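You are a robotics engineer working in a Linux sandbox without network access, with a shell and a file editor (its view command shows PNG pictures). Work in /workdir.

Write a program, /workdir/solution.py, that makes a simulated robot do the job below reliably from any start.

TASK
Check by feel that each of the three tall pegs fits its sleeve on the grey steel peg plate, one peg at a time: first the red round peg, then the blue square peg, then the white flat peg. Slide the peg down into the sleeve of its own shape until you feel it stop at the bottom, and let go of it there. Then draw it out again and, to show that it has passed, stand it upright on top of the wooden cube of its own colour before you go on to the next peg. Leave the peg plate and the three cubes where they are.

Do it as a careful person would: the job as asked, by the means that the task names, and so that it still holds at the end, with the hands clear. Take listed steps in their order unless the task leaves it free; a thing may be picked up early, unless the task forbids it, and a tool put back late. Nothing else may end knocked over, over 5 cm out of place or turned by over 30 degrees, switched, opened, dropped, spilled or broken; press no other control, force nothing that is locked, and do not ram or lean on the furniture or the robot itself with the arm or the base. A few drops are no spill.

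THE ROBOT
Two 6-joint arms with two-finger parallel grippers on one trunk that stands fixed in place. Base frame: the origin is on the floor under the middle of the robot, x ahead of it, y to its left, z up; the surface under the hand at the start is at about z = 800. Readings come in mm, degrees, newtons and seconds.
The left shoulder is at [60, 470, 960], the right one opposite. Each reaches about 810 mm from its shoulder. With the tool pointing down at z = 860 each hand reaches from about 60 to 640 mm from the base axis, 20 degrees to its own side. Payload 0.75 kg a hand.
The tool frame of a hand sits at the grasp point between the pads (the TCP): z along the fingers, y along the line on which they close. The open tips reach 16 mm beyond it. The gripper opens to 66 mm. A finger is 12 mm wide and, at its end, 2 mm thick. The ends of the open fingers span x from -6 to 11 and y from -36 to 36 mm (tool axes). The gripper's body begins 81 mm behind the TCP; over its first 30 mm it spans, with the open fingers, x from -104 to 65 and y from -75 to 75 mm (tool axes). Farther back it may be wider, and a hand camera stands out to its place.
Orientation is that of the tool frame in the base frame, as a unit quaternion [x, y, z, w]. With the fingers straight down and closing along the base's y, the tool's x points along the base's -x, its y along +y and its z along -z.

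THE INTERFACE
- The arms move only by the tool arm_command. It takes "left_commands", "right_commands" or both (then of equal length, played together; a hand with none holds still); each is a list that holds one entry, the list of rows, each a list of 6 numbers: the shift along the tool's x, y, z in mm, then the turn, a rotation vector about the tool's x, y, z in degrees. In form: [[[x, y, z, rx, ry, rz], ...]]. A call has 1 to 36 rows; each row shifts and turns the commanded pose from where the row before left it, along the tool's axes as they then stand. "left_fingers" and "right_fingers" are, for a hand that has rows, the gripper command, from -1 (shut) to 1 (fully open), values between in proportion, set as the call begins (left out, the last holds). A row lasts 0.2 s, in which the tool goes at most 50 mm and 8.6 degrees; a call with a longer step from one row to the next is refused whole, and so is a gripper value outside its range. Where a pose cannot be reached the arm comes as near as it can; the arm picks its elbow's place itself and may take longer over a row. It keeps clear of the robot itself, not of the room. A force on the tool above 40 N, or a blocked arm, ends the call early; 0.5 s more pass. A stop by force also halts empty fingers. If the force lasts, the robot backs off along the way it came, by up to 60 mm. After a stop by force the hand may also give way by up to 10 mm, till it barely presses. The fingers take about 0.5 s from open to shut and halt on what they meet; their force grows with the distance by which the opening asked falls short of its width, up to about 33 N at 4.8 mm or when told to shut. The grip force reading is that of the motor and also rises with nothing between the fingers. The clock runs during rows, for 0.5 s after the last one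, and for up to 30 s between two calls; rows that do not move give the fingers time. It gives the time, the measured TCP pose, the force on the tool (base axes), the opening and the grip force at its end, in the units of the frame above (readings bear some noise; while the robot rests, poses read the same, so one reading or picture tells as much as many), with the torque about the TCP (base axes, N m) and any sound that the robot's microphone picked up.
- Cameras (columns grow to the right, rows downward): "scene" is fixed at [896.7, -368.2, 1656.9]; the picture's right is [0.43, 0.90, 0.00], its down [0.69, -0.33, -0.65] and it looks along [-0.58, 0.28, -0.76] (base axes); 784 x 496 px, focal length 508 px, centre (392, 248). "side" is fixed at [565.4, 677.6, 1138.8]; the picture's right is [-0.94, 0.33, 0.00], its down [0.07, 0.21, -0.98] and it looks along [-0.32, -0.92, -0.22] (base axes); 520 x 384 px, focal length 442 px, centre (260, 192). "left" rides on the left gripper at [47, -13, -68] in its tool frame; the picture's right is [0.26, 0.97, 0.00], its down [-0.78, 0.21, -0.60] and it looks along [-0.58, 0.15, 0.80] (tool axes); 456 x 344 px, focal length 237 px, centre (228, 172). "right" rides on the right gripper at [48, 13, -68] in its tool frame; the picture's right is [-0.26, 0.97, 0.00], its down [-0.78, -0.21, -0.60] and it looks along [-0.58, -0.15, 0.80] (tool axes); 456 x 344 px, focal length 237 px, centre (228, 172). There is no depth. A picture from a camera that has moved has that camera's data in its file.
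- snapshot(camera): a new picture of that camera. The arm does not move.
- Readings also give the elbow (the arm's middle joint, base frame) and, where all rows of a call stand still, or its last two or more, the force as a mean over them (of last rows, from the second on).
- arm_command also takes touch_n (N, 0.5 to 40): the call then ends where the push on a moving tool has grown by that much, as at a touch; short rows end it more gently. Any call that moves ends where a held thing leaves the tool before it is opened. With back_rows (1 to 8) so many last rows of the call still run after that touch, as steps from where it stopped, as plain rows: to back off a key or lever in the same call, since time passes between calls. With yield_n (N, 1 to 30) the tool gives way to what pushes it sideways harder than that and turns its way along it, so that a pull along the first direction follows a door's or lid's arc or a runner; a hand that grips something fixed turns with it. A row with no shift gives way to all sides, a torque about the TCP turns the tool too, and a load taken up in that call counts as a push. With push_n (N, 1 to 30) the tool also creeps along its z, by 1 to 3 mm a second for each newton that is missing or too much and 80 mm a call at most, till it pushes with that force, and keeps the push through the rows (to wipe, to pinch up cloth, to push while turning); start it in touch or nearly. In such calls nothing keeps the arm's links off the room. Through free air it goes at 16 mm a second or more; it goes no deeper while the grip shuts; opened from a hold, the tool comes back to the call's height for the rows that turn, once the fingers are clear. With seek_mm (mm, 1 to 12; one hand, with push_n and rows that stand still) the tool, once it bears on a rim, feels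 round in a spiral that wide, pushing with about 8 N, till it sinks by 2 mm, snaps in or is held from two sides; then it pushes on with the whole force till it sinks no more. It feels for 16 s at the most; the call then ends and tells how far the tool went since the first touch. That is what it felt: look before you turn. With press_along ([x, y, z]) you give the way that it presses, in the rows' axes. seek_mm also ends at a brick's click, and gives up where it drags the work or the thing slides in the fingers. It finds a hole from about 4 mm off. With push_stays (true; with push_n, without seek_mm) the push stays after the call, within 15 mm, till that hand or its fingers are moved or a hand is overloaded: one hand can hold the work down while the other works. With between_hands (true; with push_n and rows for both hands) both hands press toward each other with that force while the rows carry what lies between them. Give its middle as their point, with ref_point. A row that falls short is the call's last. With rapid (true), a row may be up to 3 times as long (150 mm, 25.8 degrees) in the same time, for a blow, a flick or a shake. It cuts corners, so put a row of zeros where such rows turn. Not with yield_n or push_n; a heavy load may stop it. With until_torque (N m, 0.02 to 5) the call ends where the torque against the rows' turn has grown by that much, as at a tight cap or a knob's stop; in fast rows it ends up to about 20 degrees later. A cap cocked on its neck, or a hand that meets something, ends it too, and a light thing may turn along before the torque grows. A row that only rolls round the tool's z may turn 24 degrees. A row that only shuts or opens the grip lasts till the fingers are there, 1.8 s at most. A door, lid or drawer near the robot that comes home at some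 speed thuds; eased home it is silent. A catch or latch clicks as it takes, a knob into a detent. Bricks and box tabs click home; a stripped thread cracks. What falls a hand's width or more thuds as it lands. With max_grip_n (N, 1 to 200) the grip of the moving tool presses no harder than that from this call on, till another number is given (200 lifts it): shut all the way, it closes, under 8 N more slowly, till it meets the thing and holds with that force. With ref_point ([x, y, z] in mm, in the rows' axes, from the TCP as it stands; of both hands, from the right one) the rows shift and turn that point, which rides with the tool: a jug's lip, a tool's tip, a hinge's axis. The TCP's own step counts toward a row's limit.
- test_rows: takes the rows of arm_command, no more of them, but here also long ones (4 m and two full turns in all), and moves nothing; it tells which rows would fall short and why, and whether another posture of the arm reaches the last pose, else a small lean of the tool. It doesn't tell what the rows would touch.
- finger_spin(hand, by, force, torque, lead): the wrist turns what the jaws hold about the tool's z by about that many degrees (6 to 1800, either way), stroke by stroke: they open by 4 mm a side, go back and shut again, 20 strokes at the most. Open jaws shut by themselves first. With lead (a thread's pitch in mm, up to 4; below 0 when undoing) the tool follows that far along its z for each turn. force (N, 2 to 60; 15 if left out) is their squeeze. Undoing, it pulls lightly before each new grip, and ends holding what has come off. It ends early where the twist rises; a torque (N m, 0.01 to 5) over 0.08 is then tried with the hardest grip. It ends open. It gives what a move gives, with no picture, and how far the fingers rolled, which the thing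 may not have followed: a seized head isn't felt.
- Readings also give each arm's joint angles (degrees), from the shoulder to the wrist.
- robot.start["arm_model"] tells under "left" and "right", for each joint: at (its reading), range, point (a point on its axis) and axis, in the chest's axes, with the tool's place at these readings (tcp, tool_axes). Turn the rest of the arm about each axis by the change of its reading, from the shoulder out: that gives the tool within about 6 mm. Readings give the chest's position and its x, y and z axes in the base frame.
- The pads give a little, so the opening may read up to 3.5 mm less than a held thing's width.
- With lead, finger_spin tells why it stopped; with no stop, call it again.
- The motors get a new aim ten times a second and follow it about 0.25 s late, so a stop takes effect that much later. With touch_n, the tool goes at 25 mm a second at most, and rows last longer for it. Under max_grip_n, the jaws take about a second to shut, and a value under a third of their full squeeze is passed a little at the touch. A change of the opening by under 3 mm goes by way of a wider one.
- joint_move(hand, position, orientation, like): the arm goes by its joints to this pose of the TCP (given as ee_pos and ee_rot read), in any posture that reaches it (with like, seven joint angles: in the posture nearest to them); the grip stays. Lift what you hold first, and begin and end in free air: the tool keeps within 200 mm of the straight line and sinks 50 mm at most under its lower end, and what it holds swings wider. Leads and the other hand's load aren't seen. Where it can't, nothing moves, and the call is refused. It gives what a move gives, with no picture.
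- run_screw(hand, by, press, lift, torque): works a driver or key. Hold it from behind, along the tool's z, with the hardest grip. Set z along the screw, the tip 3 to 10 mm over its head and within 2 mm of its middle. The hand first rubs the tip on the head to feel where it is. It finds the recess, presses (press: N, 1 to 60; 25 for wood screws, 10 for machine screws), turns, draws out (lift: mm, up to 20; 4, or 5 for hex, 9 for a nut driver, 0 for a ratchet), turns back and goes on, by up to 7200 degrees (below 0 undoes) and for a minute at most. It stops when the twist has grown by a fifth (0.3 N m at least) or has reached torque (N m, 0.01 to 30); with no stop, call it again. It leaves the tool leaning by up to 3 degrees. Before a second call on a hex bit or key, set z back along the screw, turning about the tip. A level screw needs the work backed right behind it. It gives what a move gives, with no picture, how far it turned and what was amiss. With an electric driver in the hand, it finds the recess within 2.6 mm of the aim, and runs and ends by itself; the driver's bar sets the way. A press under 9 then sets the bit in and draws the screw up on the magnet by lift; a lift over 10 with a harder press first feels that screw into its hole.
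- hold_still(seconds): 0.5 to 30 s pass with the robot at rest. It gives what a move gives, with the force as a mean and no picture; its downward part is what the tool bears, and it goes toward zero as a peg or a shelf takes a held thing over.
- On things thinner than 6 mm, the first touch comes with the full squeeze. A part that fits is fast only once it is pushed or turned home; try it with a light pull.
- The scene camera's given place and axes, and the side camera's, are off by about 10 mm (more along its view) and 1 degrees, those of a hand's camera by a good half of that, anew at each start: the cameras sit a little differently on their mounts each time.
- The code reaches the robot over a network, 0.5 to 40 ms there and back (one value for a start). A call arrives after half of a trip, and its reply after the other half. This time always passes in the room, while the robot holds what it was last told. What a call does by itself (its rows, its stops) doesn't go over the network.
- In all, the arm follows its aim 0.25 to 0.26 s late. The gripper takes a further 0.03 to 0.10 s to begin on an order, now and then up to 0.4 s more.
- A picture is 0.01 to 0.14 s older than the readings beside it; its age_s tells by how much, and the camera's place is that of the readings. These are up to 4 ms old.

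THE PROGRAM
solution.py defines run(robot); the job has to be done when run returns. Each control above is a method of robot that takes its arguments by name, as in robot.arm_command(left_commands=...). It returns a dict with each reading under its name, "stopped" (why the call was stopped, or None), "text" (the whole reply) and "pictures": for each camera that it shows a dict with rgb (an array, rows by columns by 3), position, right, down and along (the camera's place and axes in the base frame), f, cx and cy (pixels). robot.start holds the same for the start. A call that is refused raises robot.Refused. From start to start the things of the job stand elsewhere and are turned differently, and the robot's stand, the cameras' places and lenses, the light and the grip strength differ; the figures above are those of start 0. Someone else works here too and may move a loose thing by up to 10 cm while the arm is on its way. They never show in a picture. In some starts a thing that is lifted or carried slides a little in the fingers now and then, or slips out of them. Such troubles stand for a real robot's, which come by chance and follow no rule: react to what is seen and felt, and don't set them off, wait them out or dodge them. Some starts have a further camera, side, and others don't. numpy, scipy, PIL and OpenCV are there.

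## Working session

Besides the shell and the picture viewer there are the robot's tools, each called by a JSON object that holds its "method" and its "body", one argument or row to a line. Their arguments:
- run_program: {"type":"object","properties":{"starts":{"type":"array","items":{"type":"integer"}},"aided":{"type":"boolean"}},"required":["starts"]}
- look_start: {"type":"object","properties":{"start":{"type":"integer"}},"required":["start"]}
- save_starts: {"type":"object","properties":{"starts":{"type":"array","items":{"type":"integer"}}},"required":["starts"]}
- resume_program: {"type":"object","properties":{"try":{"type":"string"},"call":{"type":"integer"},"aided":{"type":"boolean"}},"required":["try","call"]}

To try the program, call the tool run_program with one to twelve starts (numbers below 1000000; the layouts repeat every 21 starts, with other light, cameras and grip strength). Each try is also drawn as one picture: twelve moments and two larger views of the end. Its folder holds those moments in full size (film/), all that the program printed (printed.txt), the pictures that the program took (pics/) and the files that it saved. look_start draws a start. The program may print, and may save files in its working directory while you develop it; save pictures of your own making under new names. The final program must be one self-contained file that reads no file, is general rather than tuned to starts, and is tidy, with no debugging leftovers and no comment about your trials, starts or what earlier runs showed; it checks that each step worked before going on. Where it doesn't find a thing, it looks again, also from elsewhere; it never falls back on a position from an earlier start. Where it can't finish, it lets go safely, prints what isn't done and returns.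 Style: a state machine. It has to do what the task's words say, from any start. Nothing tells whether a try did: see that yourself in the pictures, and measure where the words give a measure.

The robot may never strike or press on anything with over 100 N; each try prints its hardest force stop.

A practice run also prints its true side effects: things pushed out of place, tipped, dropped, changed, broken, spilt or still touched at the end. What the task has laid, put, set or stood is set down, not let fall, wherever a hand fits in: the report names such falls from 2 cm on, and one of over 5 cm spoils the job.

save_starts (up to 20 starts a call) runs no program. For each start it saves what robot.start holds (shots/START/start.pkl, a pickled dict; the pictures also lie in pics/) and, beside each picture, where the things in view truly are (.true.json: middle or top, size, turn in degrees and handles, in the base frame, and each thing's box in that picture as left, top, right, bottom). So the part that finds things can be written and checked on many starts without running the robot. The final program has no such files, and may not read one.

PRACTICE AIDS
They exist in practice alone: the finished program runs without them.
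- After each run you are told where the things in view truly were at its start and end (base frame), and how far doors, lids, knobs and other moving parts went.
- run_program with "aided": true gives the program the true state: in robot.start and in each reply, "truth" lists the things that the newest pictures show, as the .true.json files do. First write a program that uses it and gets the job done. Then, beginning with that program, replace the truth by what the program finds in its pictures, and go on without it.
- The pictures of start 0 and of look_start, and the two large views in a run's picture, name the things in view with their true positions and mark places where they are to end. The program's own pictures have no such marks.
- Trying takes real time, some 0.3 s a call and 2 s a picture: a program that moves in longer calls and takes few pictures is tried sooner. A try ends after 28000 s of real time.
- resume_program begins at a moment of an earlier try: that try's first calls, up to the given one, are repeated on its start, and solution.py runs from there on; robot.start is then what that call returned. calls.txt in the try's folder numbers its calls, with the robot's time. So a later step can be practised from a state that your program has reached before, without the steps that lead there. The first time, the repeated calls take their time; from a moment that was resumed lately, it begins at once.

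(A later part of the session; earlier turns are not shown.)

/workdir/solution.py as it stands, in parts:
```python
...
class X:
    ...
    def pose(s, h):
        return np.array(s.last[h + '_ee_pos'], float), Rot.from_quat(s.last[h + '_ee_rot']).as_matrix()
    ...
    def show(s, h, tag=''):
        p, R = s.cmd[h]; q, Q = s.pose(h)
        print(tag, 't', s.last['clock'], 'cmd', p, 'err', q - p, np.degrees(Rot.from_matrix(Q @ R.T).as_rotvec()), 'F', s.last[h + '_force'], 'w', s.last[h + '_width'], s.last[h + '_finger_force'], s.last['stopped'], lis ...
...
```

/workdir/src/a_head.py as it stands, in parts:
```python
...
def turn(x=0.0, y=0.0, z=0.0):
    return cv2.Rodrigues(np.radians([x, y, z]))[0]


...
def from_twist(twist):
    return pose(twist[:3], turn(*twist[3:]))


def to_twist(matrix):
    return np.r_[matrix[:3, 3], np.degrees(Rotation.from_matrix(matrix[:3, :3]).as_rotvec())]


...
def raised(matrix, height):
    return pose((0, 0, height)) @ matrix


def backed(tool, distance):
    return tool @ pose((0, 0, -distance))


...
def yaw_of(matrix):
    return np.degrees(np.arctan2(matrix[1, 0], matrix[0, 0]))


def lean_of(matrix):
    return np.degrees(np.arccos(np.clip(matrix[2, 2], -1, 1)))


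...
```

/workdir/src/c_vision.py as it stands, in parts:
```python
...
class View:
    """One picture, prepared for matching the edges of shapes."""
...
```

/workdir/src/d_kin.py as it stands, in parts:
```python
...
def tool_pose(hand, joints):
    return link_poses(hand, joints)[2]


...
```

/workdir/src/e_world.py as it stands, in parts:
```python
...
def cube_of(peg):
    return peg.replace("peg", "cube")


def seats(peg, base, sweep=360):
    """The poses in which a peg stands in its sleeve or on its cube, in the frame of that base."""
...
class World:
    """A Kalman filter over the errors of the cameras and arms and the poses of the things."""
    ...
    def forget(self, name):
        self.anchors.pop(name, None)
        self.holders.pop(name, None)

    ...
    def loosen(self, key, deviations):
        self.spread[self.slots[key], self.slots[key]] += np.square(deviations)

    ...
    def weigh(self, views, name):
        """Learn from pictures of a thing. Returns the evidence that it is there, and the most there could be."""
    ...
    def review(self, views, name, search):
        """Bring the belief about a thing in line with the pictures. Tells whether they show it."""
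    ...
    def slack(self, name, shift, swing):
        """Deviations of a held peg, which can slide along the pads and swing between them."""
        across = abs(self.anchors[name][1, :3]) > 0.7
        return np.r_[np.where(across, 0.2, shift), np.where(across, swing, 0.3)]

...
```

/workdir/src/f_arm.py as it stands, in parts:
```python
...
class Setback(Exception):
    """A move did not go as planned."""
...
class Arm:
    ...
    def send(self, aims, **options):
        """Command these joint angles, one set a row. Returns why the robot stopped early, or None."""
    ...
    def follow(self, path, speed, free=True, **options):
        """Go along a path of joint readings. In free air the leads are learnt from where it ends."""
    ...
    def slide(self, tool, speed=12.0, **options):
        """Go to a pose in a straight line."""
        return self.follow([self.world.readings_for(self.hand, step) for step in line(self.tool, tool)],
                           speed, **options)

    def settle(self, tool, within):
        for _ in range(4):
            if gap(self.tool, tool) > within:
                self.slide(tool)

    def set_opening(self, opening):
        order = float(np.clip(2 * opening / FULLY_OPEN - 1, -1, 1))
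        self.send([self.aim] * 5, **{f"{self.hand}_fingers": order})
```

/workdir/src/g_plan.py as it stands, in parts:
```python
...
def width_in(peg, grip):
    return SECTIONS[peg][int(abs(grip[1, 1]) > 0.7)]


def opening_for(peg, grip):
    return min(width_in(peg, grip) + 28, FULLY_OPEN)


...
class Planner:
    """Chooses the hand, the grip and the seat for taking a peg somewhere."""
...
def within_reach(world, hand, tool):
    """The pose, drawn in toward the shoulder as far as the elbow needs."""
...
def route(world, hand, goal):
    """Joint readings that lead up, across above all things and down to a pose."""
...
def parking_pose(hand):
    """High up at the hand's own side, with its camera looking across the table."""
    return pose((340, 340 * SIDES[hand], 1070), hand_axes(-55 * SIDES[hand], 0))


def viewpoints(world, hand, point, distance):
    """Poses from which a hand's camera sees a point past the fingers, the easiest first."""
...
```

```bash
cd /workdir && cat > src/h_job.py <<'E'
# ---------------------------------------------------------------------------- the job

State = enum.Enum("State", "SURVEY SEARCH PLAN APPROACH GRASP LIFT CARRY ALIGN LOWER RELEASE CHECK "
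                           "RECOVER FINISH ABANDON DONE")
CAMERAS = ("scene", *SIDES)
TRIES_PER_LEG = 14


class Job:
    """The state machine. The job is a list of legs, each of which takes a peg to a base;
    every state has a method of its name that does one step, checks it and names the next state."""

    def __init__(self, robot):
        self.robot = robot
        self.world = World(robot.start)
        self.arms = {hand: Arm(robot, self.world, hand) for hand in SIDES}
        self.legs = [(peg, base) for peg in SLEEVES for base in ("plate", cube_of(peg))]
        self.tries = collections.Counter()
        self.chosen = None   # the plan in progress
        self.sought = None   # the thing that SEARCH looks for

    def run(self):
        state = State.SURVEY
        while state is not State.DONE:
            try:
                state = getattr(self, state.name.lower())()
            except (Setback, self.robot.Refused) as trouble:
                print(f"{state.name.lower()}: {trouble}")
                state = State.DONE if state is State.ABANDON else State.RECOVER
        for peg, base in self.legs:
            print(f"Not done: the {peg} " + ("was not tried in its sleeve." if base == "plate" else f"is not on the {base}."))

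    # ---- what the states share

    @property
    def peg(self):
        return self.legs[0][0]

    @property
    def arm(self):
        return self.arms[self.chosen.hold.hand]

    def seat(self):
        base = self.chosen.base
        return self.world.place(base) @ self.chosen.seat if base else self.chosen.seat

    def gripping_pose(self):
        return self.world.place(self.peg) @ self.chosen.hold.twin @ self.chosen.hold.grip

    def seating_pose(self, height=0.0):
        """The tool pose that holds the peg this far above its seat."""
        return raised(self.seat(), height) @ inv(self.world.place(self.peg)) @ self.arm.tool

    def depth(self):
        """How far the peg's seat lies below the rim."""
        return SLEEVE_TOP - SLEEVE_FLOOR if self.chosen.base == "plate" else 0.0

    def look(self, cameras, *wanted):
        """Take pictures and review all things in them. Returns the wanted ones that they don't show."""
        views = {camera: View(self.robot.snapshot(camera=camera)["pictures"][camera]) for camera in cameras}
        seen = {name for name in SHAPES if (name in wanted or name in self.world.anchors)
                and self.world.review(views, name, search=True)}
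        return [name for name in wanted if name not in seen]

    def miss(self, names):
        self.sought = names[0]
        return State.SEARCH

    def travel(self, arm, tool):
        arm.follow(route(self.world, arm.hand, tool), 22.0 if self.world.holders else 30.0)

    def park(self, *hands):
        for hand in sorted(hands, key=lambda hand: -SIDES[hand] * self.world.tool(hand)[1, 3]):
            if gap(self.world.tool(hand), parking_pose(hand)) > 40:
                self.travel(self.arms[hand], parking_pose(hand))

    def grips_peg(self):
        return -5 < self.arm.opening - width_in(self.peg, self.chosen.hold.grip) < 2.5

    def check_grip(self):
        if not self.grips_peg():
            raise Setback(f"the {self.peg} is not in the fingers")

    def stands_on(self, peg, base):
        if not {peg, base} <= set(self.world.anchors):
            return False
        place = inv(self.world.place(base) @ seats(peg, base)[0]) @ self.world.place(peg)
        return norm(place[:2, 3]) < (5 if base == "plate" else 15) and abs(place[2, 3]) < 5 and lean_of(place) < 8

    def let_go(self):
        """Open the fingers and back them away from the peg."""
        self.arm.set_opening(opening_for(self.peg, self.chosen.hold.grip))
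        self.arm.slide(backed(self.arm.tool, STAND_OFF))

    # ---- the states

    def survey(self):
        views = {camera: View(self.robot.start["pictures"][camera]) for camera in CAMERAS}
        for hand in SIDES:
            self.world.weigh({hand: views[hand]}, hand)
        self.park(*SIDES)
        self.look(CAMERAS, *SHAPES)
        return State.PLAN

    def search(self):
        """Look for a thing where it was last, then from the parking poses, then all over the table."""
        name, world = self.sought, self.world
        if name in world.anchors and self.inspect(name, world.place(name)[:3, 3], 220):
            return State.PLAN
        world.forget(name)
        self.park(*SIDES)
        if not self.look(CAMERAS, name):
            return State.PLAN
        middle = world.place("plate")[1, 3] if "plate" in world.anchors else 0.0
        for y, x in itertools.product((110, 330, -110, -330), (300, 480, 660)):
            if self.inspect(name, np.array([x, middle + y, TABLE_Z]), 330):
                return State.PLAN
        print(f"The {name} is nowhere to be seen.")
        return State.ABANDON

    def inspect(self, name, point, distance):
        """Look at a point with the nearer hand. Tells whether the thing was seen."""
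        near, far = sorted(SIDES, key=lambda hand: norm(point - SHOULDERS[hand]))
        for tool in viewpoints(self.world, near, point, distance)[:1]:
            self.park(far)
            self.travel(self.arms[near], tool)
            return not self.look(CAMERAS, name)
        return False

    def plan(self):
        if not self.legs:
            return State.FINISH
        self.tries[self.legs[0]] += 1
        if self.tries[self.legs[0]] > TRIES_PER_LEG:
            return State.ABANDON
        unknown = [name for name in ("plate", *self.legs[0]) if name not in self.world.anchors]
        if unknown:
            return self.miss(unknown)
        plan = Planner(self.world, self.peg).plan(self.legs[0][1])
        if plan is None:
            print(f"There is no way to take the {self.peg} to the {self.legs[0][1]}.")
            return State.ABANDON
        self.chosen = plan
        self.park(*set(SIDES) - {plan.hold.hand})
        return State.CARRY if self.world.holders else State.APPROACH

    def approach(self):
        arm, planned = self.arm, self.gripping_pose()
        arm.set_opening(opening_for(self.peg, self.chosen.hold.grip))
        self.travel(arm, backed(planned, STAND_OFF))
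        for distance in (8, 0):
            if missed := self.look(("scene", arm.hand), self.peg):
                return self.miss(missed)
            if gap(self.gripping_pose(), planned) > 15:
                return State.PLAN
            above = backed(self.gripping_pose(), -(inv(self.gripping_pose()) @ arm.tool)[2, 3])
            arm.settle(above, 6.0)
            arm.slide(backed(self.gripping_pose(), distance))
        arm.settle(self.gripping_pose(), 1.2)
        return State.GRASP

    def grasp(self):
        arm, hold, world = self.arm, self.chosen.hold, self.world
        arm.set_opening(0)
        self.check_grip()
        slip = to_twist(inv(arm.tool) @ self.gripping_pose()) * (1, 0, 1, 0, 1, 0)
        world.put(self.peg, arm.tool @ from_twist(slip) @ inv(hold.grip), np.full(6, 0.4), arm.hand)
        world.loosen(self.peg, world.slack(self.peg, 1.0, 1.0))
        return State.LIFT

    def lift(self):
        self.arm.slide(raised(self.arm.tool, 42), 6.0)
        self.check_grip()
        return State.CARRY

    def carry(self):
        self.travel(self.arm, within_reach(self.world, self.arm.hand, self.seating_pose(self.depth() + 32)))
        self.check_grip()
        return State.ALIGN

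    def align(self):
        """Come down in steps, correcting by sight, until the peg hangs just above its place."""
        arm, planned = self.arm, self.seat() @ self.chosen.hold.grip
        for height in (12, 5, 4, 4):
            missed = self.look(("scene", arm.hand), *filter(None, [self.chosen.base]), self.peg)
            if self.chosen.base in missed:
                return self.miss(missed)
            if gap(self.seating_pose(), planned) > 15:
                return State.PLAN
            if height < 5 and self.offset() < (0.6 if self.depth() else 2.0):
                break
            arm.slide(self.seating_pose(self.depth() + height), 6.0)
            self.check_grip()
        return State.LOWER

    def offset(self):
        """How far the peg's foot is beside the line down to its seat."""
        return norm(carry(inv(self.seat()) @ self.world.place(self.peg), (0, 0, -HALF))[:2])

    def height(self):
        return self.world.place(self.peg)[2, 3] - self.seat()[2, 3]

    def lower(self):
        """Feel the peg down until it stops, and check that it did so at its seat."""
        arm, target, stalls = self.arm, self.height(), 0
        while stalls < 2 and target > -14:
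            before = self.height()
            target -= 3.0
            arm.slide(self.seating_pose(target), free=False)
            self.check_grip()
            stalls = stalls + 1 if before - self.height() < 1.0 else 0
        reached = self.height()
        if stalls == 2 and abs(reached) < 5:
            arm.send([arm.joints + 0.5 * arm.leads.sum(0)] * 3)
            return State.RELEASE
        print(f"The {self.peg} " + (f"stopped {reached:.0f} mm above its seat." if stalls == 2 else "met nothing."))
        arm.slide(raised(arm.tool, self.depth() + 20 - reached), 6.0)
        return State.PLAN

    def release(self):
        place, seat = self.world.place(self.peg), self.seat()
        foot = carry(place, (0, 0, -HALF))
        self.world.put(self.peg, pose((*foot[:2], seat[2, 3]), turn(z=yaw_of(place))), (1.2, 1.2, 0.3, 0.5, 0.5, 2))
        self.let_go()
        return State.CHECK

    def check(self):
        if missed := self.look(("scene", self.arm.hand), self.peg):
            return self.miss(missed)
        if self.chosen.base and self.stands_on(*self.legs[0]):
            peg, base = self.legs.pop(0)
            print(f"The {peg} " + ("went down to the bottom of its sleeve." if base == "plate" else f"stands on the {base}."))
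        return State.PLAN

    def recover(self):
        """Free the hand after a setback and take stock."""
        self.tries["recover"] += 1
        if self.tries["recover"] > 2 * TRIES_PER_LEG:
            return State.ABANDON
        if not (self.chosen and self.legs):
            return State.PLAN
        self.arm.send([self.arm.aim] * 5)
        if self.world.holders and self.grips_peg():
            return State.PLAN
        self.world.forget(self.peg)
        self.arm.set_opening(opening_for(self.peg, self.chosen.hold.grip))
        return self.miss([self.peg])

    def finish(self):
        self.park(*SIDES)
        self.look(CAMERAS, *SLEEVES)
        self.legs = [(peg, cube_of(peg)) for peg in SLEEVES if not self.stands_on(peg, cube_of(peg))]
        return State.PLAN if self.legs else State.DONE

    def abandon(self):
        """Set down whatever is held and take the hands away."""
        if self.world.holders:
            self.chosen = Planner(self.world, self.peg).plan(None)
            self.carry()
            self.lower()
            self.release()
        self.park(*SIDES)
        return State.DONE


def run(robot):
    Job(robot).run()
E
cat > dev/hook.py <<'E'


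# ======================================================================== DEV HOOK
import pickle as _pk, time as _tm, traceback as _tb
np.set_printoptions(precision=1, suppress=True, linewidth=220)
_TN={'peg plate':'plate','red round peg':'red peg','blue square peg':'blue peg','white flat peg':'white peg','red wooden block':'red cube','blue wooden block':'blue cube','white wooden block':'white cube'}
_LOG=[]; _LOOKS=[]; _TXT=[]; _TRUTH={}; _PICS={}; _MOVES=[]
def _say(*a): _TXT.append(' '.join(str(x) for x in a))
class _Rec:
    def __init__(s,r):
        s._r=r; s.start=r.start; s.Refused=r.Refused; _LOG.append(('start',{},r.start))
    def __getattr__(s,n):
        f=getattr(s._r,n)
        def g(**k):
            r=f(**k); _LOG.append((n,k,r))
            for t in r.get('truth') or []:
                if t['name'] in _TN: _TRUTH[_TN[t['name']]]=t
            _PICS.update(r.get('pictures') or {})
            if n!='snapshot':
                extra=[l for l in r['text'].split('\n') if not l.startswith(('left_','right_','chest','clock')) and 'joints allow' not in l]
                if extra or r.get('stopped'): _say('     !! call',len(_LOG)-1,r.get('stopped'),extra)
            return r
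        return g
def _wrap_state(n):
    f=getattr(Job,n)
    def g(self):
        _say('== %s call %d cpu %.0f'%(n.upper(),len(_LOG)-1,_tm.process_time()),self.legs[:1])
        r=f(self)
        if n=='plan' and r in (State.APPROACH,State.CARRY):
            p=self.chosen; G=p.hold.grip
            _say('   plan',p.hold.hand,'tilt %.0f'%np.degrees(np.arctan2(-G[2,0],-G[2,2])),'w',width_in(self.peg,G),'base',p.base,'cost %.1f'%p.cost,'seat',self.seat()[:3,3])
        return r
    setattr(Job,n,g)
for _s in State:
    if _s is not State.DONE: _wrap_state(_s.name.lower())
_look=Job.look
def _look2(self,cameras,*wanted,**k):
    before=copy.deepcopy(vars(self.world)); _TRUTH.clear(); _PICS.clear(); _EV.clear(); t=_tm.process_time()
    r=_look(self,cameras,*wanted,**k); w=self.world
    _LOOKS.append(dict(before=before,after=copy.deepcopy(vars(w)),pics=dict(_PICS),truth=dict(_TRUTH),wanted=wanted,call=len(_LOG)-1))
    o=[]
    for n in SHAPES:
        if n in w.anchors and (n in wanted or n in _TRUTH):
            e=w.place(n)[:3,3]-_TRUTH[n]['centre']+[0,0,19*(n=='plate')] if n in _TRUTH else w.place(n)[:3,3]
            if n in wanted or norm(e)>4: o.append('%s %s %s'%(n,e,_EV.get(n,'')))
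    _say('   look#%d'%(len(_LOOKS)-1),'%.0fs'%(_tm.process_time()-t),'MISSED %s'%r if r else '',' | '.join(o))
    return r
Job.look=_look2
_EV={}
_weigh=World.weigh
def _weigh2(self,views,name):
    r=_weigh(self,views,name); l=_EV.setdefault(name,[])
    if len(l)<3: l.append('%.2f/%.2f'%r)
    return r
World.weigh=_weigh2
_follow=Arm.follow
def _follow2(self,path,*a,**k):
    q0,a0,l0=self.joints,self.aim,self.leads.copy()
    try: return _follow(self,path,*a,**k)
    finally:
        h=self.hand; G=tool_pose(h,path[-1]); M=tool_pose(h,self.joints); r=_LOG[-1][2]
        _MOVES.append(dict(hand=h,q0=q0,a0=a0,leads=l0,path=np.array(path),q=self.joints,aim=self.aim,k=k,call=len(_LOG)-1))
        _say('     %d %s to'%(len(_LOG)-1,h[0]),self.world.tool(h,path[-1])[:3,3],'err',M[:3,3]-G[:3,3],np.array2string(self.joints-path[-1],precision=2),'F',r.get(h+'_force'),'w',r.get(h+'_width'))
Arm.follow=_follow2
_print=print
def print(*a): _say('PRINT',*a); _print(*a)
_run=run
def run(robot):
    try: _run(_Rec(robot))
    except Exception: print(_tb.format_exc())
    finally:
        _say('end calls',len(_LOG),'cpu %.0f'%_tm.process_time())
        open('trace.txt','w').write('\n'.join(_TXT)+'\n'); _pk.dump(dict(log=_LOG,looks=_LOOKS,moves=_MOVES),open('log.pkl','wb'))
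E
cat > build.sh <<'E'
#!/bin/sh
cd /workdir; cat src/*.py > solution.py
[ "$1" = final ] || cat dev/hook.py $2 >> solution.py
python3 -c "import ast;ast.parse(open('solution.py').read())" && wc -l solution.py
E
chmod +x build.sh; ./build.sh dev; python3 -c "import solution"
```

```text
1443 solution.py
```

{"method": "run_program", "body": {
  "starts": [16],
  "aided": true
}}

```text
start 16: the program ran to its end; ended at 338 s after 227 calls; force stops 0; side effects: none; picture: runs/004_start16/film.png
truly, at the start (base frame, mm): red round peg middle [340.0, 205.0, 837.0], turned 87.0 degrees; round sleeve top [260.0, 2.0, 813.0], turned 0.0 degrees; red wooden block middle [401.0, 157.0, 822.0], turned 33.0 degrees; blue square peg middle [314.0, -119.0, 837.0], turned 40.0 degrees; square sleeve top [330.0, 2.0, 813.0], turned 0.0 degrees; blue wooden block middle [381.0, 85.0, 822.0], turned -3.0 degrees; white flat peg middle [424.0, -112.0, 837.0], turned -139.0 degrees; flat sleeve top [400.0, 2.0, 813.0], turned 0.0 degrees; white wooden block middle [537.0, -138.0, 822.0], turned 29.0 degrees; peg plate middle [330.0, 2.0, 819.0], turned 0.0 degrees
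truly, at the end (base frame, mm): red round peg middle [403.0, 155.0, 882.0], turned -137.0 degrees; round sleeve top [260.0, 7.0, 813.0], turned -1.0 degrees; red wooden block middle [401.0, 157.0, 822.0], turned 33.0 degrees; blue square peg middle [382.0, 85.0, 882.0], turned 86.0 degrees; square sleeve top [330.0, 5.0, 813.0], turned -1.0 degrees; blue wooden block middle [381.0, 85.0, 822.0], turned -3.0 degrees; white flat peg middle [541.0, -136.0, 882.0], turned 118.0 degrees; flat sleeve top [400.0, 4.0, 813.0], turned -1.0 degrees; white wooden block middle [537.0, -138.0, 822.0], turned 29.0 degrees; upper clamp knob middle [289.0, -695.0, 1109.0], turned to 0.0 degrees (shut 0.0, open 180.0); peg plate middle [330.0, 5.0, 819.0], turned -1.0 degrees
truly, parts that move: upper clamp knob turns from 0 (shut) to 180 (open) degrees: 0 at the start, 0 to 0 on the way, 0 at the end
The red peg went down to the bottom of its sleeve.
The red peg stands on the red cube.
The blue peg went down to the bottom of its sleeve.
The blue peg stands on the blue cube.
The white peg went down to the bottom of its sleeve.
The white peg stands on the white cube.
```

```bash
cd /workdir && wc -l src/*; cut -c1-230 runs/004_start16/trace.txt | head -150
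```

```text
   77 src/a_head.py
  120 src/b_shapes.py
  298 src/c_vision.py
   48 src/d_kin.py
  277 src/e_world.py
   94 src/f_arm.py
  189 src/g_plan.py
  267 src/h_job.py
 1370 total
== SURVEY call 0 cpu 0 [('red peg', 'plate')]
     1 l to [ 340.  340. 1070.] err [-1.4  1.6  3.5] [ 0.33 -0.72  0.07 -0.26  0.09  0.25] F [12.3, -7.4, 6.7] w 66.0
     2 r to [ 340. -340. 1070.] err [ 0.3 -3.3  1.8] [-0.91 -0.71  0.38  0.51 -0.45 -0.93] F [11.2, 4.9, 3.0] w 66.0
   look#0 33s  plate [-8.7 -0.9  0. ] ['0.40/0.41', '0.25/0.39', '0.39/0.40'] | red cube [-8.4 -0.   0.5] ['0.71/0.79', '0.67/0.75', '0.19/0.75'] | blue cube [-8.2 -0.6  0.5] ['0.40/0.41', '0.40/0.41', '-0.20/0.56'] | red peg [-9.
== PLAN call 5 cpu 33 [('red peg', 'plate')]
   plan left tilt -0 w 21 base plate cost 0.4 seat [251.4   0.9 847.5]
== APPROACH call 5 cpu 34 [('red peg', 'plate')]
     7 l to [330.4 202.7 918.5] err [ 0.  -1.  -0.6] [-0.23  0.29 -0.28  0.28  0.2  -0.2 ] F [0.3, -0.5, 4.9] w 48.9
   look#1 1s  plate [-7.8 -1.5  0. ] ['0.62/0.71'] | red cube [-7.9 -0.8  0.5] ['0.65/0.77'] | blue cube [-7.8 -1.   0.5] ['0.74/0.84'] | red peg [-8.2 -0.1  0.5] ['0.53/0.91', '0.55/0.91'] | blue peg [-7.7 -2.5  0.5] ['0.52/0.68'
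     10 l to [331.2 202.  866.6] err [-1.5 -0.8  0.2] [-0.23 -0.13  0.15 -0.   -0.06  0.16] F [2.0, -3.8, 6.1] w 48.9
   look#2 1s  plate [-8.  -1.4  0. ] ['0.62/0.71'] | red cube [-7.9 -0.7  0.5] ['0.56/0.63'] | blue cube [-7.9 -1.   0.5] ['0.73/0.83'] | red peg [-8.1 -0.2  0.5] ['0.72/0.78'] | blue peg [-7.7 -2.5  0.5] ['0.39/0.42'] | white cub
     13 l to [331.3 201.9 858.5] err [-1.2 -0.4 -0.5] [-0.02 -0.07  0.24 -0.34 -0.23 -0.02] F [3.4, -3.5, 7.4] w 48.9
     14 l to [331.3 201.9 858.5] err [0.9 0.3 0.6] [ 0.09  0.05 -0.21  0.09  0.25  0.02] F [-5.9, 4.2, 2.0] w 48.9
== GRASP call 14 cpu 36 [('red peg', 'plate')]
== LIFT call 15 cpu 36 [('red peg', 'plate')]
     16 l to [332.5 202.  901.3] err [-0.5  0.5 -1.4] [-0.08  0.12  0.13  0.19 -0.06 -0.17] F [-0.1, 1.5, -9.8] w 19.5
== CARRY call 16 cpu 36 [('red peg', 'plate')]
     17 l to [254.2   1.4 929.4] err [ 0.8 -0.5 -0.8] [-0.12  0.2  -0.2   0.47 -0.01 -0.6 ] F [3.2, -5.4, 4.8] w 19.5
== ALIGN call 17 cpu 36 [('red peg', 'plate')]
   look#3 1s  plate [-7.7 -0.9  0. ] ['0.59/0.63'] | red cube [-7.2 -0.6  0.5] ['0.60/0.68'] | blue cube [-7.5 -0.7  0.5] ['0.57/0.58'] | red peg [-7.9 -1.5  0.3] ['0.47/0.71'] | blue peg [-7.9 -2.   0.5] ['0.38/0.42'] | white cub
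     20 l to [254.5   2.4 909.4] err [1.6 0.9 0.1] [ 0.04 -0.03  0.04  0.45  0.01 -0.03] F [4.9, -16.4, 1.6] w 19.5
   look#4 1s  plate [-7.7 -0.9  0.1] ['0.55/0.60'] | red cube [-7.2 -0.6  0.5] ['0.60/0.68'] | blue cube [-7.5 -0.8  0.5] ['0.68/0.69'] | red peg [-8.1 -1.8  0.4] ['0.47/0.71'] | blue peg [-7.9 -2.   0.5] ['0.38/0.42'] | white cub
     23 l to [254.6   2.4 902.4] err [ 1.1 -0.3  0.2] [ 0.06  0.24 -0.46  0.1   0.35  0.02] F [1.5, -3.2, 5.1] w 19.5
   look#5 1s  plate [-7.7 -0.9  0.1] ['0.53/0.60'] | red cube [-7.1 -0.6  0.5] ['0.57/0.66'] | blue cube [-7.4 -0.7  0.4] ['0.72/0.73'] | red peg [-8.3 -1.1 -0.1] ['0.46/0.71'] | blue peg [-7.9 -2.   0.5] ['0.39/0.42'] | white cub
     26 l to [254.6   2.5 901.4] err [-0.4  0.4 -3.7] [ 0.07  0.09  0.56 -0.23 -0.64  0.04] F [8.1, -18.5, 0.7] w 19.5
   look#6 1s  plate [-7.7 -0.9  0.1] ['0.52/0.59'] | red cube [-7.1 -0.7  0.5] ['0.59/0.67'] | blue cube [-7.4 -0.7  0.4] ['0.74/0.75'] | red peg [-7.9 -1.4  0.2] ['0.45/0.71'] | blue peg [-7.9 -2.   0.5] ['0.39/0.42'] | white cub
     29 l to [254.6   2.5 901.4] err [ 0.8 -2.4  4. ] [ 0.01  0.05 -0.88 -0.11  0.47  0.04] F [-3.6, 10.5, -7.2] w 19.5
== LOWER call 29 cpu 39 [('red peg', 'plate')]
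     30 l to [254.6   2.6 902.5] err [-0.6 -0.4 -1.2] [-0.01  0.09  0.08 -0.17 -0.18  0.3 ] F [3.4, -7.4, -2.7] w 19.5
     31 l to [254.6   2.6 899.5] err [-0.6  0.1  1.1] [-0.03 -0.15  0.04 -0.06  0.08  0.25] F [0.9, -3.5, 4.1] w 19.5
     32 l to [254.6   2.6 896.5] err [-0.5  0.3  2. ] [-0.01 -0.24  0.01 -0.07  0.19  0.27] F [2.9, -4.8, 6.0] w 19.5
     33 l to [254.6   2.6 893.5] err [-0.8  0.   0.6] [-0.05 -0.13  0.1  -0.07 -0.    0.22] F [1.8, -5.4, 5.8] w 19.5
     34 l to [254.6   2.6 890.5] err [-0.9  0.8  0.2] [-0.03 -0.25  0.41 -0.07 -0.19  0.24] F [2.7, -4.5, 5.5] w 19.5
     35 l to [254.6   2.6 887.5] err [-0.1  0.4  2.8] [-0.04 -0.38  0.11  0.14  0.07  0.28] F [-0.1, 1.5, 5.2] w 19.5
     36 l to [254.6   2.6 884.5] err [-0.1  1.   2.5] [-0.02 -0.48  0.35  0.14 -0.06  0.3 ] F [2.2, -3.9, 5.6] w 19.5
     37 l to [254.6   2.6 881.5] err [-0.3  0.8  2.6] [-0.02 -0.29  0.    0.06  0.35  0.32] F [-0.6, 3.1, 3.5] w 19.5
     38 l to [254.6   2.6 878.5] err [-0.1  0.5  2.4] [ 0.01 -0.38  0.19  0.02  0.02  0.35] F [2.3, -5.3, 6.2] w 19.5
     39 l to [254.6   2.6 875.5] err [-0.3  0.6  1.3] [-0.07 -0.2   0.09  0.18  0.14  0.22] F [-0.5, 1.5, 4.6] w 19.5
     40 l to [254.6   2.6 872.5] err [-0.4  0.6  1.8] [-0.02 -0.39  0.33  0.01 -0.11  0.32] F [1.8, -4.8, 5.8] w 19.5
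     41 l to [254.6   2.6 869.5] err [-0.5  0.5  4.2] [-0.08 -0.48  0.02  0.15  0.38  0.2 ] F [-5.6, 14.9, 3.4] w 19.5
     42 l to [254.6   2.6 866.5] err [ 0.  -0.3  6.7] [-0.09 -0.7  -0.09  0.21  0.35  0.17] F [2.6, -7.7, 15.3] w 19.5
== RELEASE call 43 cpu 39 [('red peg', 'plate')]
     45 l to [254.9   3.6 932.4] err [-0.6  0.9 -7.6] [-0.1   0.64  0.36  0.21 -0.24 -0.19] F [-0.3, 1.8, -8.9] w 48.6
== CHECK call 45 cpu 39 [('red peg', 'plate')]
   look#7 1s  plate [-7.9 -1.7  0.1] ['0.61/0.68'] | red cube [-7.5 -1.4  0.5] ['0.70/0.78'] | blue cube [-7.7 -1.5  0.4] ['0.91/0.93'] | red peg [-7.1 -1.2 -3.2] ['0.31/0.52'] | blue peg [-8.1 -2.7  0.5] ['0.38/0.42'] | white cub
PRINT The red peg went down to the bottom of its sleeve.
== PLAN call 47 cpu 40 [('red peg', 'red cube')]
   plan left tilt -0 w 21 base red cube cost 0.3 seat [393.4 155.5 882.5]
== APPROACH call 47 cpu 41 [('red peg', 'red cube')]
     49 l to [255.8   2.2 928.8] err [-0.9 -0.2  3.4] [-0.02 -0.48  0.16 -0.21 -0.09  0.31] F [-7.7, 21.5, -4.2] w 48.6
   look#8 2s MISSED ['red peg'] plate [-7.9 -1.7  0.1] ['0.62/0.69'] | red cube [-7.5 -1.4  0.5] ['0.69/0.78'] | blue cube [-7.7 -1.4  0.4] ['0.89/0.93'] | red peg [-7.1 -1.2 -3.2] ['-0.19/0.51', '-0.19/0.51', '-0.19/0.53'] | blue
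== SEARCH call 51 cpu 44 [('red peg', 'red cube')]
     52 l to [302.8  64.7 973.2] err [-1.3  0.6  1.8] [-0.04 -0.59  0.58 -0.13 -0.38 -0.34] F [8.6, -15.5, -0.2] w 48.6
   look#9 1s  plate [-7.6 -1.5  0.1] ['0.72/0.79'] | red cube [-7.4 -1.2  0.5] ['0.79/0.91'] | blue cube [-7.4 -1.2  0.4] ['0.89/0.95'] | red peg [-7.3 -1.4 -2.8] ['0.41/0.53'] | blue peg [-7.7 -2.3  0.5] ['0.50/0.56'] | white cub
== PLAN call 55 cpu 45 [('red peg', 'red cube')]
   plan left tilt -0 w 21 base red cube cost 0.3 seat [393.5 155.7 882.5]
== APPROACH call 55 cpu 46 [('red peg', 'red cube')]
     57 l to [255.1   2.  929. ] err [-0.  -0.3 -0.7] [-0.05  0.42 -0.59  0.09  0.58  0.17] F [-8.0, 20.9, -4.6] w 48.6
   look#10 1s  plate [-7.6 -1.6  0.1] ['0.62/0.68'] | red cube [-7.4 -1.3  0.5] ['0.68/0.76'] | blue cube [-7.4 -1.3  0.4] ['0.90/0.93'] | red peg [-7.1 -1.3 -2.7] ['0.24/0.51', '0.29/0.51'] | blue peg [-7.7 -2.4  0.5] ['0.39/0.42
     60 l to [255.6   2.1 877.5] err [ 1.4 -3.4  3.8] [-0.    0.1  -0.93 -0.    0.26  0.04] F [2.0, -5.3, 6.2] w 48.6
   look#11 1s  plate [-7.6 -1.6  0.1] ['0.61/0.67'] | red cube [-7.4 -1.3  0.5] ['0.68/0.75'] | blue cube [-7.5 -1.3  0.4] ['0.93/0.96'] | red peg [-7.  -1.2 -2.5] ['0.33/0.60', '0.33/0.60'] | blue peg [-7.7 -2.4  0.5] ['0.40/0.42
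     63 l to [255.6   2.2 869.6] err [ 0.2  1.  -0.5] [ 0.06 -0.33  0.68  0.01 -0.61  0.17] F [-0.8, 2.9, 4.0] w 48.6
== GRASP call 63 cpu 48 [('red peg', 'red cube')]
== LIFT call 64 cpu 48 [('red peg', 'red cube')]
     65 l to [255.7   3.2 911. ] err [-1.3  4.6 -7.3] [ 0.09  0.21  1.08 -0.06 -0.12  0.11] F [-0.1, 2.1, -8.3] w 19.5
== CARRY call 65 cpu 48 [('red peg', 'red cube')]
     66 l to [396.4 157.4 935.1] err [-0.2 -1.   1.3] [ 0.02 -0.14 -0.05 -0.31 -0.07  0.07] F [2.2, -1.3, 5.1] w 19.5
== ALIGN call 66 cpu 48 [('red peg', 'red cube')]
   look#12 1s  plate [-6.8 -3.1  0.1] ['0.40/0.41'] | red cube [-7.2 -1.4  0.5] ['0.58/0.83'] | blue cube [-7.4 -1.3  0.4] ['0.40/0.41'] | red peg [-6.9 -1.9 -2.3] ['0.23/0.71', '0.23/0.71', '0.22/0.71'] | blue peg [-7.7 -2.5  0.5
     69 l to [397.5 157.8 913.3] err [-1.4 -1.3  0.4] [-0.19 -0.21  0.26 -0.11 -0.3  -0.42] F [3.7, -3.0, 5.3] w 19.5
   look#13 1s  plate [-6.9 -2.7  0.1] ['0.40/0.41'] | red cube [-7.2 -1.5  0.5] ['0.55/0.81'] | blue cube [-7.3 -1.4  0.4] ['0.40/0.41'] | red peg [-8.1 -1.9 -1.4] ['0.21/0.72', '0.20/0.72', '0.20/0.72'] | blue peg [-7.7 -2.6  0.5
     72 l to [397.9 157.9 905.8] err [0.9 0.4 0.5] [ 0.34  0.08 -0.23 -0.57  0.23  0.7 ] F [1.2, -2.8, 5.9] w 19.5
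   look#14 1s  plate [-7.  -2.3  0.1] ['0.40/0.41'] | red cube [-7.2 -1.5  0.5] ['0.54/0.82'] | blue cube [-7.3 -1.4  0.4] ['0.40/0.41'] | red peg [-7.6 -1.6 -1.8] ['0.25/0.71', '0.25/0.71', '0.23/0.71'] | blue peg [-7.7 -2.7  0.5
== LOWER call 74 cpu 50 [('red peg', 'red cube')]
     75 l to [398.  158.  903.3] err [-0.2 -1.1 -0.7] [-0.09  0.18 -0.17 -0.07  0.04  0.06] F [3.4, -2.9, 5.6] w 19.5
     76 l to [398.  158.  900.3] err [-0.1 -1.2  2. ] [-0.08  0.05 -0.48 -0.1   0.5   0.07] F [2.5, -2.1, 5.8] w 19.5
     77 l to [398.  158.  897.3] err [-0.1 -0.8  1.7] [-0.06 -0.08 -0.2  -0.07  0.2   0.08] F [3.2, -3.3, 8.9] w 19.5
     78 l to [398.  158.  894.3] err [ 0.6 -1.6  4.4] [-0.08 -0.18 -0.6  -0.05  0.54  0.05] F [8.4, -7.0, 15.2] w 19.5
     79 l to [398.  158.  891.3] err [ 1.  -2.   7.4] [-0.05 -0.61 -0.49 -0.13  0.36  0.1 ] F [8.2, -7.5, 17.6] w 19.5
== RELEASE call 80 cpu 50 [('red peg', 'red cube')]
     82 l to [398.1 156.7 959. ] err [-0.9  0.1  0. ] [ 0.   -0.11  0.17 -0.15  0.01 -0.25] F [-1.1, 1.1, -8.7] w 49.5
== CHECK call 82 cpu 50 [('red peg', 'red cube')]
   look#15 1s  plate [-7.  -1.9  0.1] ['0.40/0.41'] | red cube [-6.9 -1.4  0.5] ['0.62/0.84'] | blue cube [-7.1 -1.3  0.4] ['0.40/0.41'] | red peg [-8.1 -2.5  0.5] ['0.14/0.85', '0.18/0.85'] | blue peg [-7.6 -2.6  0.5] ['0.38/0.42
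PRINT The red peg stands on the red cube.
== PLAN call 84 cpu 51 [('blue peg', 'plate')]
     85 l to [ 340.2  339.7 1069.9] err [-2.2  1.1  3.9] [ 0.23 -0.93  0.22 -0.32 -0.04  0.09] F [12.6, -6.2, 4.6] w 49.5
   plan right tilt 7 w 25 base plate cost 0.6 seat [322.1   2.2 847.6]
== APPROACH call 85 cpu 51 [('blue peg', 'plate')]
     87 r to [ 302.4 -125.1  918.3] err [-1.6 -0.7 -0.3] [ 0.27 -0.1   0.21 -0.37  0.13  0.07] F [-0.8, -2.4, 3.9] w 53.1
   look#16 1s  plate [-7.1 -1.7  0.1] ['0.48/0.51'] | red cube [-6.9 -1.4  0.5] ['0.27/0.34'] | blue cube [-7.2 -1.3  0.4] ['0.40/0.41'] | red peg [-7.8 -2.2  0.5] ['0.39/0.41'] | blue peg [-7.2 -2.8  0.5] ['0.48/0.67'] | white cu
     90 r to [ 308.  -120.9  866.9] err [-4.2  4.4 -0.8] [ 0.89  0.23 -0.16 -0.26 -0.12  0.14] F [1.2, 2.1, 5.7] w 53.1
   look#17 1s  plate [-7.  -1.8  0.1] ['0.30/0.36'] | red cube [-6.9 -1.5  0.5] ['0.28/0.34'] | blue cube [-7.2 -1.4  0.4] ['0.40/0.41'] | red peg [-7.8 -2.1  0.5] ['0.38/0.41'] | blue peg [-7.1 -2.5  0.5] ['0.53/0.78'] | white cu
     93 r to [ 308.1 -120.5  865.8] err [-0.5 -0.1 -0.6] [ 0.03  0.09 -0.02  0.05  0.08  0.49] F [6.1, 10.1, -5.6] w 53.1
     94 r to [ 308.8 -119.9  858.9] err [-0.1 -0.3 -0.5] [-0.02  0.08 -0.02  0.03  0.1   0.56] F [-0.5, 0.1, 5.7] w 53.1
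== GRASP call 94 cpu 53 [('blue peg', 'plate')]
== LIFT call 95 cpu 53 [('blue peg', 'plate')]
     96 r to [ 308.7 -120.5  900.3] err [-0.   1.3 -0.5] [ 0.01  0.14 -0.12  0.23 -0.17 -0.03] F [-0.7, 0.8, -8.7] w 24.0
== CARRY call 96 cpu 53 [('blue peg', 'plate')]
     97 r to [322.1   4.2 928.5] err [ 1.9 -2.4  1. ] [-0.21 -0.13  0.02 -0.26  0.32 -0.25] F [1.9, 2.7, 5.1] w 24.0
== ALIGN call 97 cpu 53 [('blue peg', 'plate')]
   look#18 1s  plate [-7.1 -1.7  0.1] ['0.66/0.76'] | red cube [-6.9 -1.5  0.5] ['0.28/0.34'] | blue cube [-7.1 -1.4  0.4] ['0.32/0.32'] | red peg [-7.7 -2.1  0.5] ['0.56/0.58'] | blue peg [-7.  -3.   0.8] ['0.41/0.78', '0.32/0.78
     100 r to [322.2   5.1 909.8] err [ 0.9 -0.5  0.3] [-0.07 -0.18  0.27 -0.1  -0.31 -0.28] F [2.1, 2.7, 5.5] w 24.0
   look#19 1s  plate [-7.1 -1.5  0.1] ['0.64/0.74'] | red cube [-6.9 -1.5  0.5] ['0.28/0.34'] | blue cube [-7.1 -1.4  0.4] ['0.30/0.31'] | red peg [-7.7 -2.   0.5] ['0.56/0.61'] | blue peg [-7.4 -2.8  0.7] ['0.43/0.78', '0.43/0.78
     103 r to [322.2   5.  903.1] err [-0.4  1.3 -0.9] [ 0.18  0.42 -0.6  -0.21  0.4   0.48] F [2.0, 2.4, 5.5] w 24.0
   look#20 1s  plate [-7.1 -1.3  0.1] ['0.62/0.73'] | red cube [-7.  -1.7  0.5] ['0.41/0.47'] | blue cube [-7.1 -1.4  0.4] ['0.29/0.29'] | red peg [-7.6 -1.9  0.5] ['0.58/0.63'] | blue peg [-7.4 -2.3  0.6] ['0.41/0.78', '0.44/0.78
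     106 r to [322.2   5.1 902.2] err [-0.4  1.4 -1.2] [-0.07  0.37 -0.42  0.51  0.16  0.06] F [5.1, 9.0, -1.9] w 24.0
   look#21 1s  plate [-7.1 -1.3  0.1] ['0.61/0.73'] | red cube [-6.9 -1.6  0.5] ['0.28/0.34'] | blue cube [-7.1 -1.5  0.4] ['0.29/0.29'] | red peg [-7.6 -1.9  0.6] ['0.57/0.62'] | blue peg [-7.6 -2.7  0.4] ['0.45/0.78', '0.45/0.78
     109 r to [322.2   5.1 902.2] err [ 0.  -0.6 -2.8] [ 0.03  0.24  0.1  -0.18 -0.07  0.02] F [12.2, 17.2, -1.8] w 24.0
== LOWER call 109 cpu 57 [('blue peg', 'plate')]
     110 r to [322.2   5.1 896.4] err [ 0.3 -0.   2.4] [ 0.03 -0.16 -0.19 -0.17  0.27 -0.11] F [11.3, 18.7, -0.8] w 24.0
     111 r to [322.2   5.1 893.4] err [-1.3 -2.  -2.7] [ 0.05 -0.28  1.02 -0.11 -0.58  0.02] F [2.0, 5.3, 5.3] w 24.0
     112 r to [322.2   5.1 890.4] err [0.  0.2 2.7] [ 0.01  0.02 -0.59 -0.02  0.72 -0.04] F [-10.7, -17.8, -3.1] w 24.0
     113 r to [322.2   5.1 887.4] err [-1.5 -2.1 -4.2] [ 0.02 -0.1   0.99  0.02 -0.61 -0.04] F [3.2, 7.6, 2.7] w 24.0
     114 r to [322.2   5.1 884.4] err [-0.5 -0.8  1. ] [-0.01 -0.22  0.19  0.05  0.08 -0.1 ] F [-8.8, -12.8, -0.5] w 24.0
     115 r to [322.2   5.1 881.4] err [-0.6 -2.  -3. ] [-0.03 -0.18  0.92 -0.06 -0.63 -0.04] F [-10.5, -17.5, -1.7] w 24.0
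     116 r to [322.2   5.1 878.4] err [ 0.1 -0.6  1.3] [-0.   -0.16  0.04 -0.11  0.14 -0.11] F [-2.5, -3.9, 2.0] w 24.0
     117 r to [322.2   5.1 875.4] err [-0.9 -2.   0. ] [-0.04 -0.39  0.71  0.04 -0.22 -0.13] F [-2.0, -2.3, 3.3] w 24.0
     118 r to [322.2   5.1 872.4] err [0.4 0.  2.7] [ 0.01 -0.45  0.3  -0.13 -0.3  -0.08] F [-7.2, -15.7, 0.9] w 24.0
     119 r to [322.2   5.1 869.4] err [1.2 1.  5.2] [-0.01 -0.35 -0.38 -0.15  0.28  0.02] F [1.9, 0.3, 8.4] w 24.0
== RELEASE call 120 cpu 57 [('blue peg', 'plate')]
     122 r to [322.5  -2.5 934. ] err [-0.  -0.3  2.8] [-0.03 -0.15 -0.28  0.02  0.44 -0.15] F [-0.1, 0.5, -7.2] w 53.1
== CHECK call 122 cpu 57 [('blue peg', 'plate')]
   look#22 1s  plate [-7.1 -2.6  0.1] ['0.68/0.74'] | red cube [-7.  -2.3  0.5] ['0.58/0.66'] | blue cube [-7.3 -2.1  0.4] ['0.78/0.81'] | red peg [-7.7 -2.4  0.5] ['0.89/0.93'] | blue peg [-7.6 -0.9 -3.2] ['0.32/0.47'] | white cu
PRINT The blue peg went down to the bottom of its sleeve.
== PLAN call 124 cpu 58 [('blue peg', 'blue cube')]
     125 r to [ 340.2 -340.1 1069.9] err [-4.  -1.1  1.3] [-0.34 -1.48  1.29  0.72 -0.91 -0.4 ] F [11.4, 6.4, 3.6] w 53.1
   plan left tilt 7 w 25 base blue cube cost 0.4 seat [373.6  82.8 882.4]
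== APPROACH call 125 cpu 58 [('blue peg', 'blue cube')]
     127 l to [323.6  11.3 928.6] err [ 0.1 -0.2 -3.7] [-0.16  0.55 -0.29  0.45  0.22 -0.5 ] F [-10.3, 18.0, -1.6] w 53.4
   look#23 1s  plate [-7.1 -2.1  0.1] ['0.63/0.78'] | red cube [-6.9 -2.1  0.5] ['0.28/0.34'] | blue cube [-7.2 -1.9  0.4] ['0.31/0.31'] | red peg [-7.7 -2.1  0.5] ['0.37/0.41'] | blue peg [-7.6 -1.7 -2.6] ['0.24/0.60', '0.12/0.60
     130 l to [323.3   3.2 877.7] err [ 1.8 -3.2  2.7] [ 0.    0.15 -0.75 -0.05 -0.07  0.  ] F [3.3, -4.6, 6.1] w 53.4
   look#24 1s  plate [-7.1 -1.9  0.1] ['0.53/0.67'] | red cube [-6.9 -2.1  0.5] ['0.26/0.33'] | blue cube [-7.2 -1.8  0.4] ['0.25/0.25'] | red peg [-7.6 -2.   0.5] ['0.38/0.41'] | blue peg [-7.6 -2.  -2.2] ['0.41/0.58'] | white cu
     133 l to [323.4   1.8 870.2] err [-0.1  0.1  0.3] [-0.03  0.04 -0.14  0.09  0.21 -0.2 ] F [3.3, -3.9, 6.6] w 53.4
== GRASP call 133 cpu 60 [('blue peg', 'blue cube')]
== LIFT call 134 cpu 60 [('blue peg', 'blue cube')]
     135 l to [322.4   1.3 912.3] err [  0.4   1.2 -13.3] [-0.17  1.47 -0.13  0.76 -0.02  0.28] F [-2.4, 2.3, -9.8] w 24.0
== CARRY call 135 cpu 60 [('blue peg', 'blue cube')]
     136 l to [373.3  80.  935.9] err [-4.1 -1.7 -4.2] [-0.18  0.27  0.37 -0.79 -0.11  0.33] F [6.5, -8.6, 4.4] w 24.0
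== ALIGN call 136 cpu 60 [('blue peg', 'blue cube')]
   look#25 1s  plate [-7.1 -1.9  0.1] ['0.63/0.68'] | red cube [-6.9 -2.1  0.5] ['0.13/0.13'] | blue cube [-7.2 -1.8  0.4] ['0.74/0.88'] | red peg [-7.6 -2.1  0.5] ['0.00/0.00'] | blue peg [-6.9 -2.5 -0.6] ['0.31/0.83', '0.29/0.83
     139 l to [373.6  80.3 914.1] err [-1.2 -0.6  7.9] [-0.16 -1.17  0.45  0.02 -0.31 -0.52] F [2.8, -3.3, 4.7] w 24.0
   look#26 1s  plate [-7.1 -1.9  0.1] ['0.58/0.65'] | red cube [-6.9 -2.1  0.5] ['0.00/0.00'] | blue cube [-7.2 -1.9  0.4] ['0.66/0.81'] | red peg [-7.6 -2.1  0.5] ['0.00/0.00'] | blue peg [-7.2 -1.9 -0.5] ['0.21/0.72', '0.34/0.72
     142 l to [373.6  80.1 906.9] err [-1.2  0.1 -2.8] [-0.07  0.3   0.03 -0.07  0.12 -0.  ] F [-6.7, 7.8, 0.8] w 24.0
   look#27 1s  plate [-7.2 -1.9  0.1] ['0.54/0.59'] | red cube [-6.9 -2.1  0.5] ['0.00/0.00'] | blue cube [-7.2 -1.8  0.4] ['0.68/0.80'] | red peg [-7.7 -2.1  0.5] ['0.00/0.00'] | blue peg [-6.5 -2.1 -0.3] ['0.28/0.72', '0.27/0.72
== LOWER call 144 cpu 62 [('blue peg', 'blue cube')]
     145 l to [373.6  80.2 901.2] err [-0.2 -1.1  1.3] [-0.04  0.2  -0.6  -0.15  0.61 -0.19] F [-0.7, 0.8, 4.1] w 24.0
     146 l to [373.6  80.2 898.2] err [ 1.  -1.5  3.6] [ 0.04 -0.1  -0.52 -0.17  0.27  0.05] F [4.1, -4.9, 5.8] w 24.0
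     147 l to [373.6  80.2 895.2] err [ 1.7 -1.9  6. ] [ 0.07 -0.33 -0.59 -0.17  0.21 -0.02] F [9.4, -11.4, 13.5] w 24.0
== RELEASE call 148 cpu 62 [('blue peg', 'blue cube')]
     150 l to [377.   86.5 961.6] err [-1.7  0.9 -3. ] [-0.01 -0.12  0.77 -0.17 -0.42  0.07] F [-0.9, 0.8, -9.8] w 53.1
```

View /workdir/runs/004_start16/film.png

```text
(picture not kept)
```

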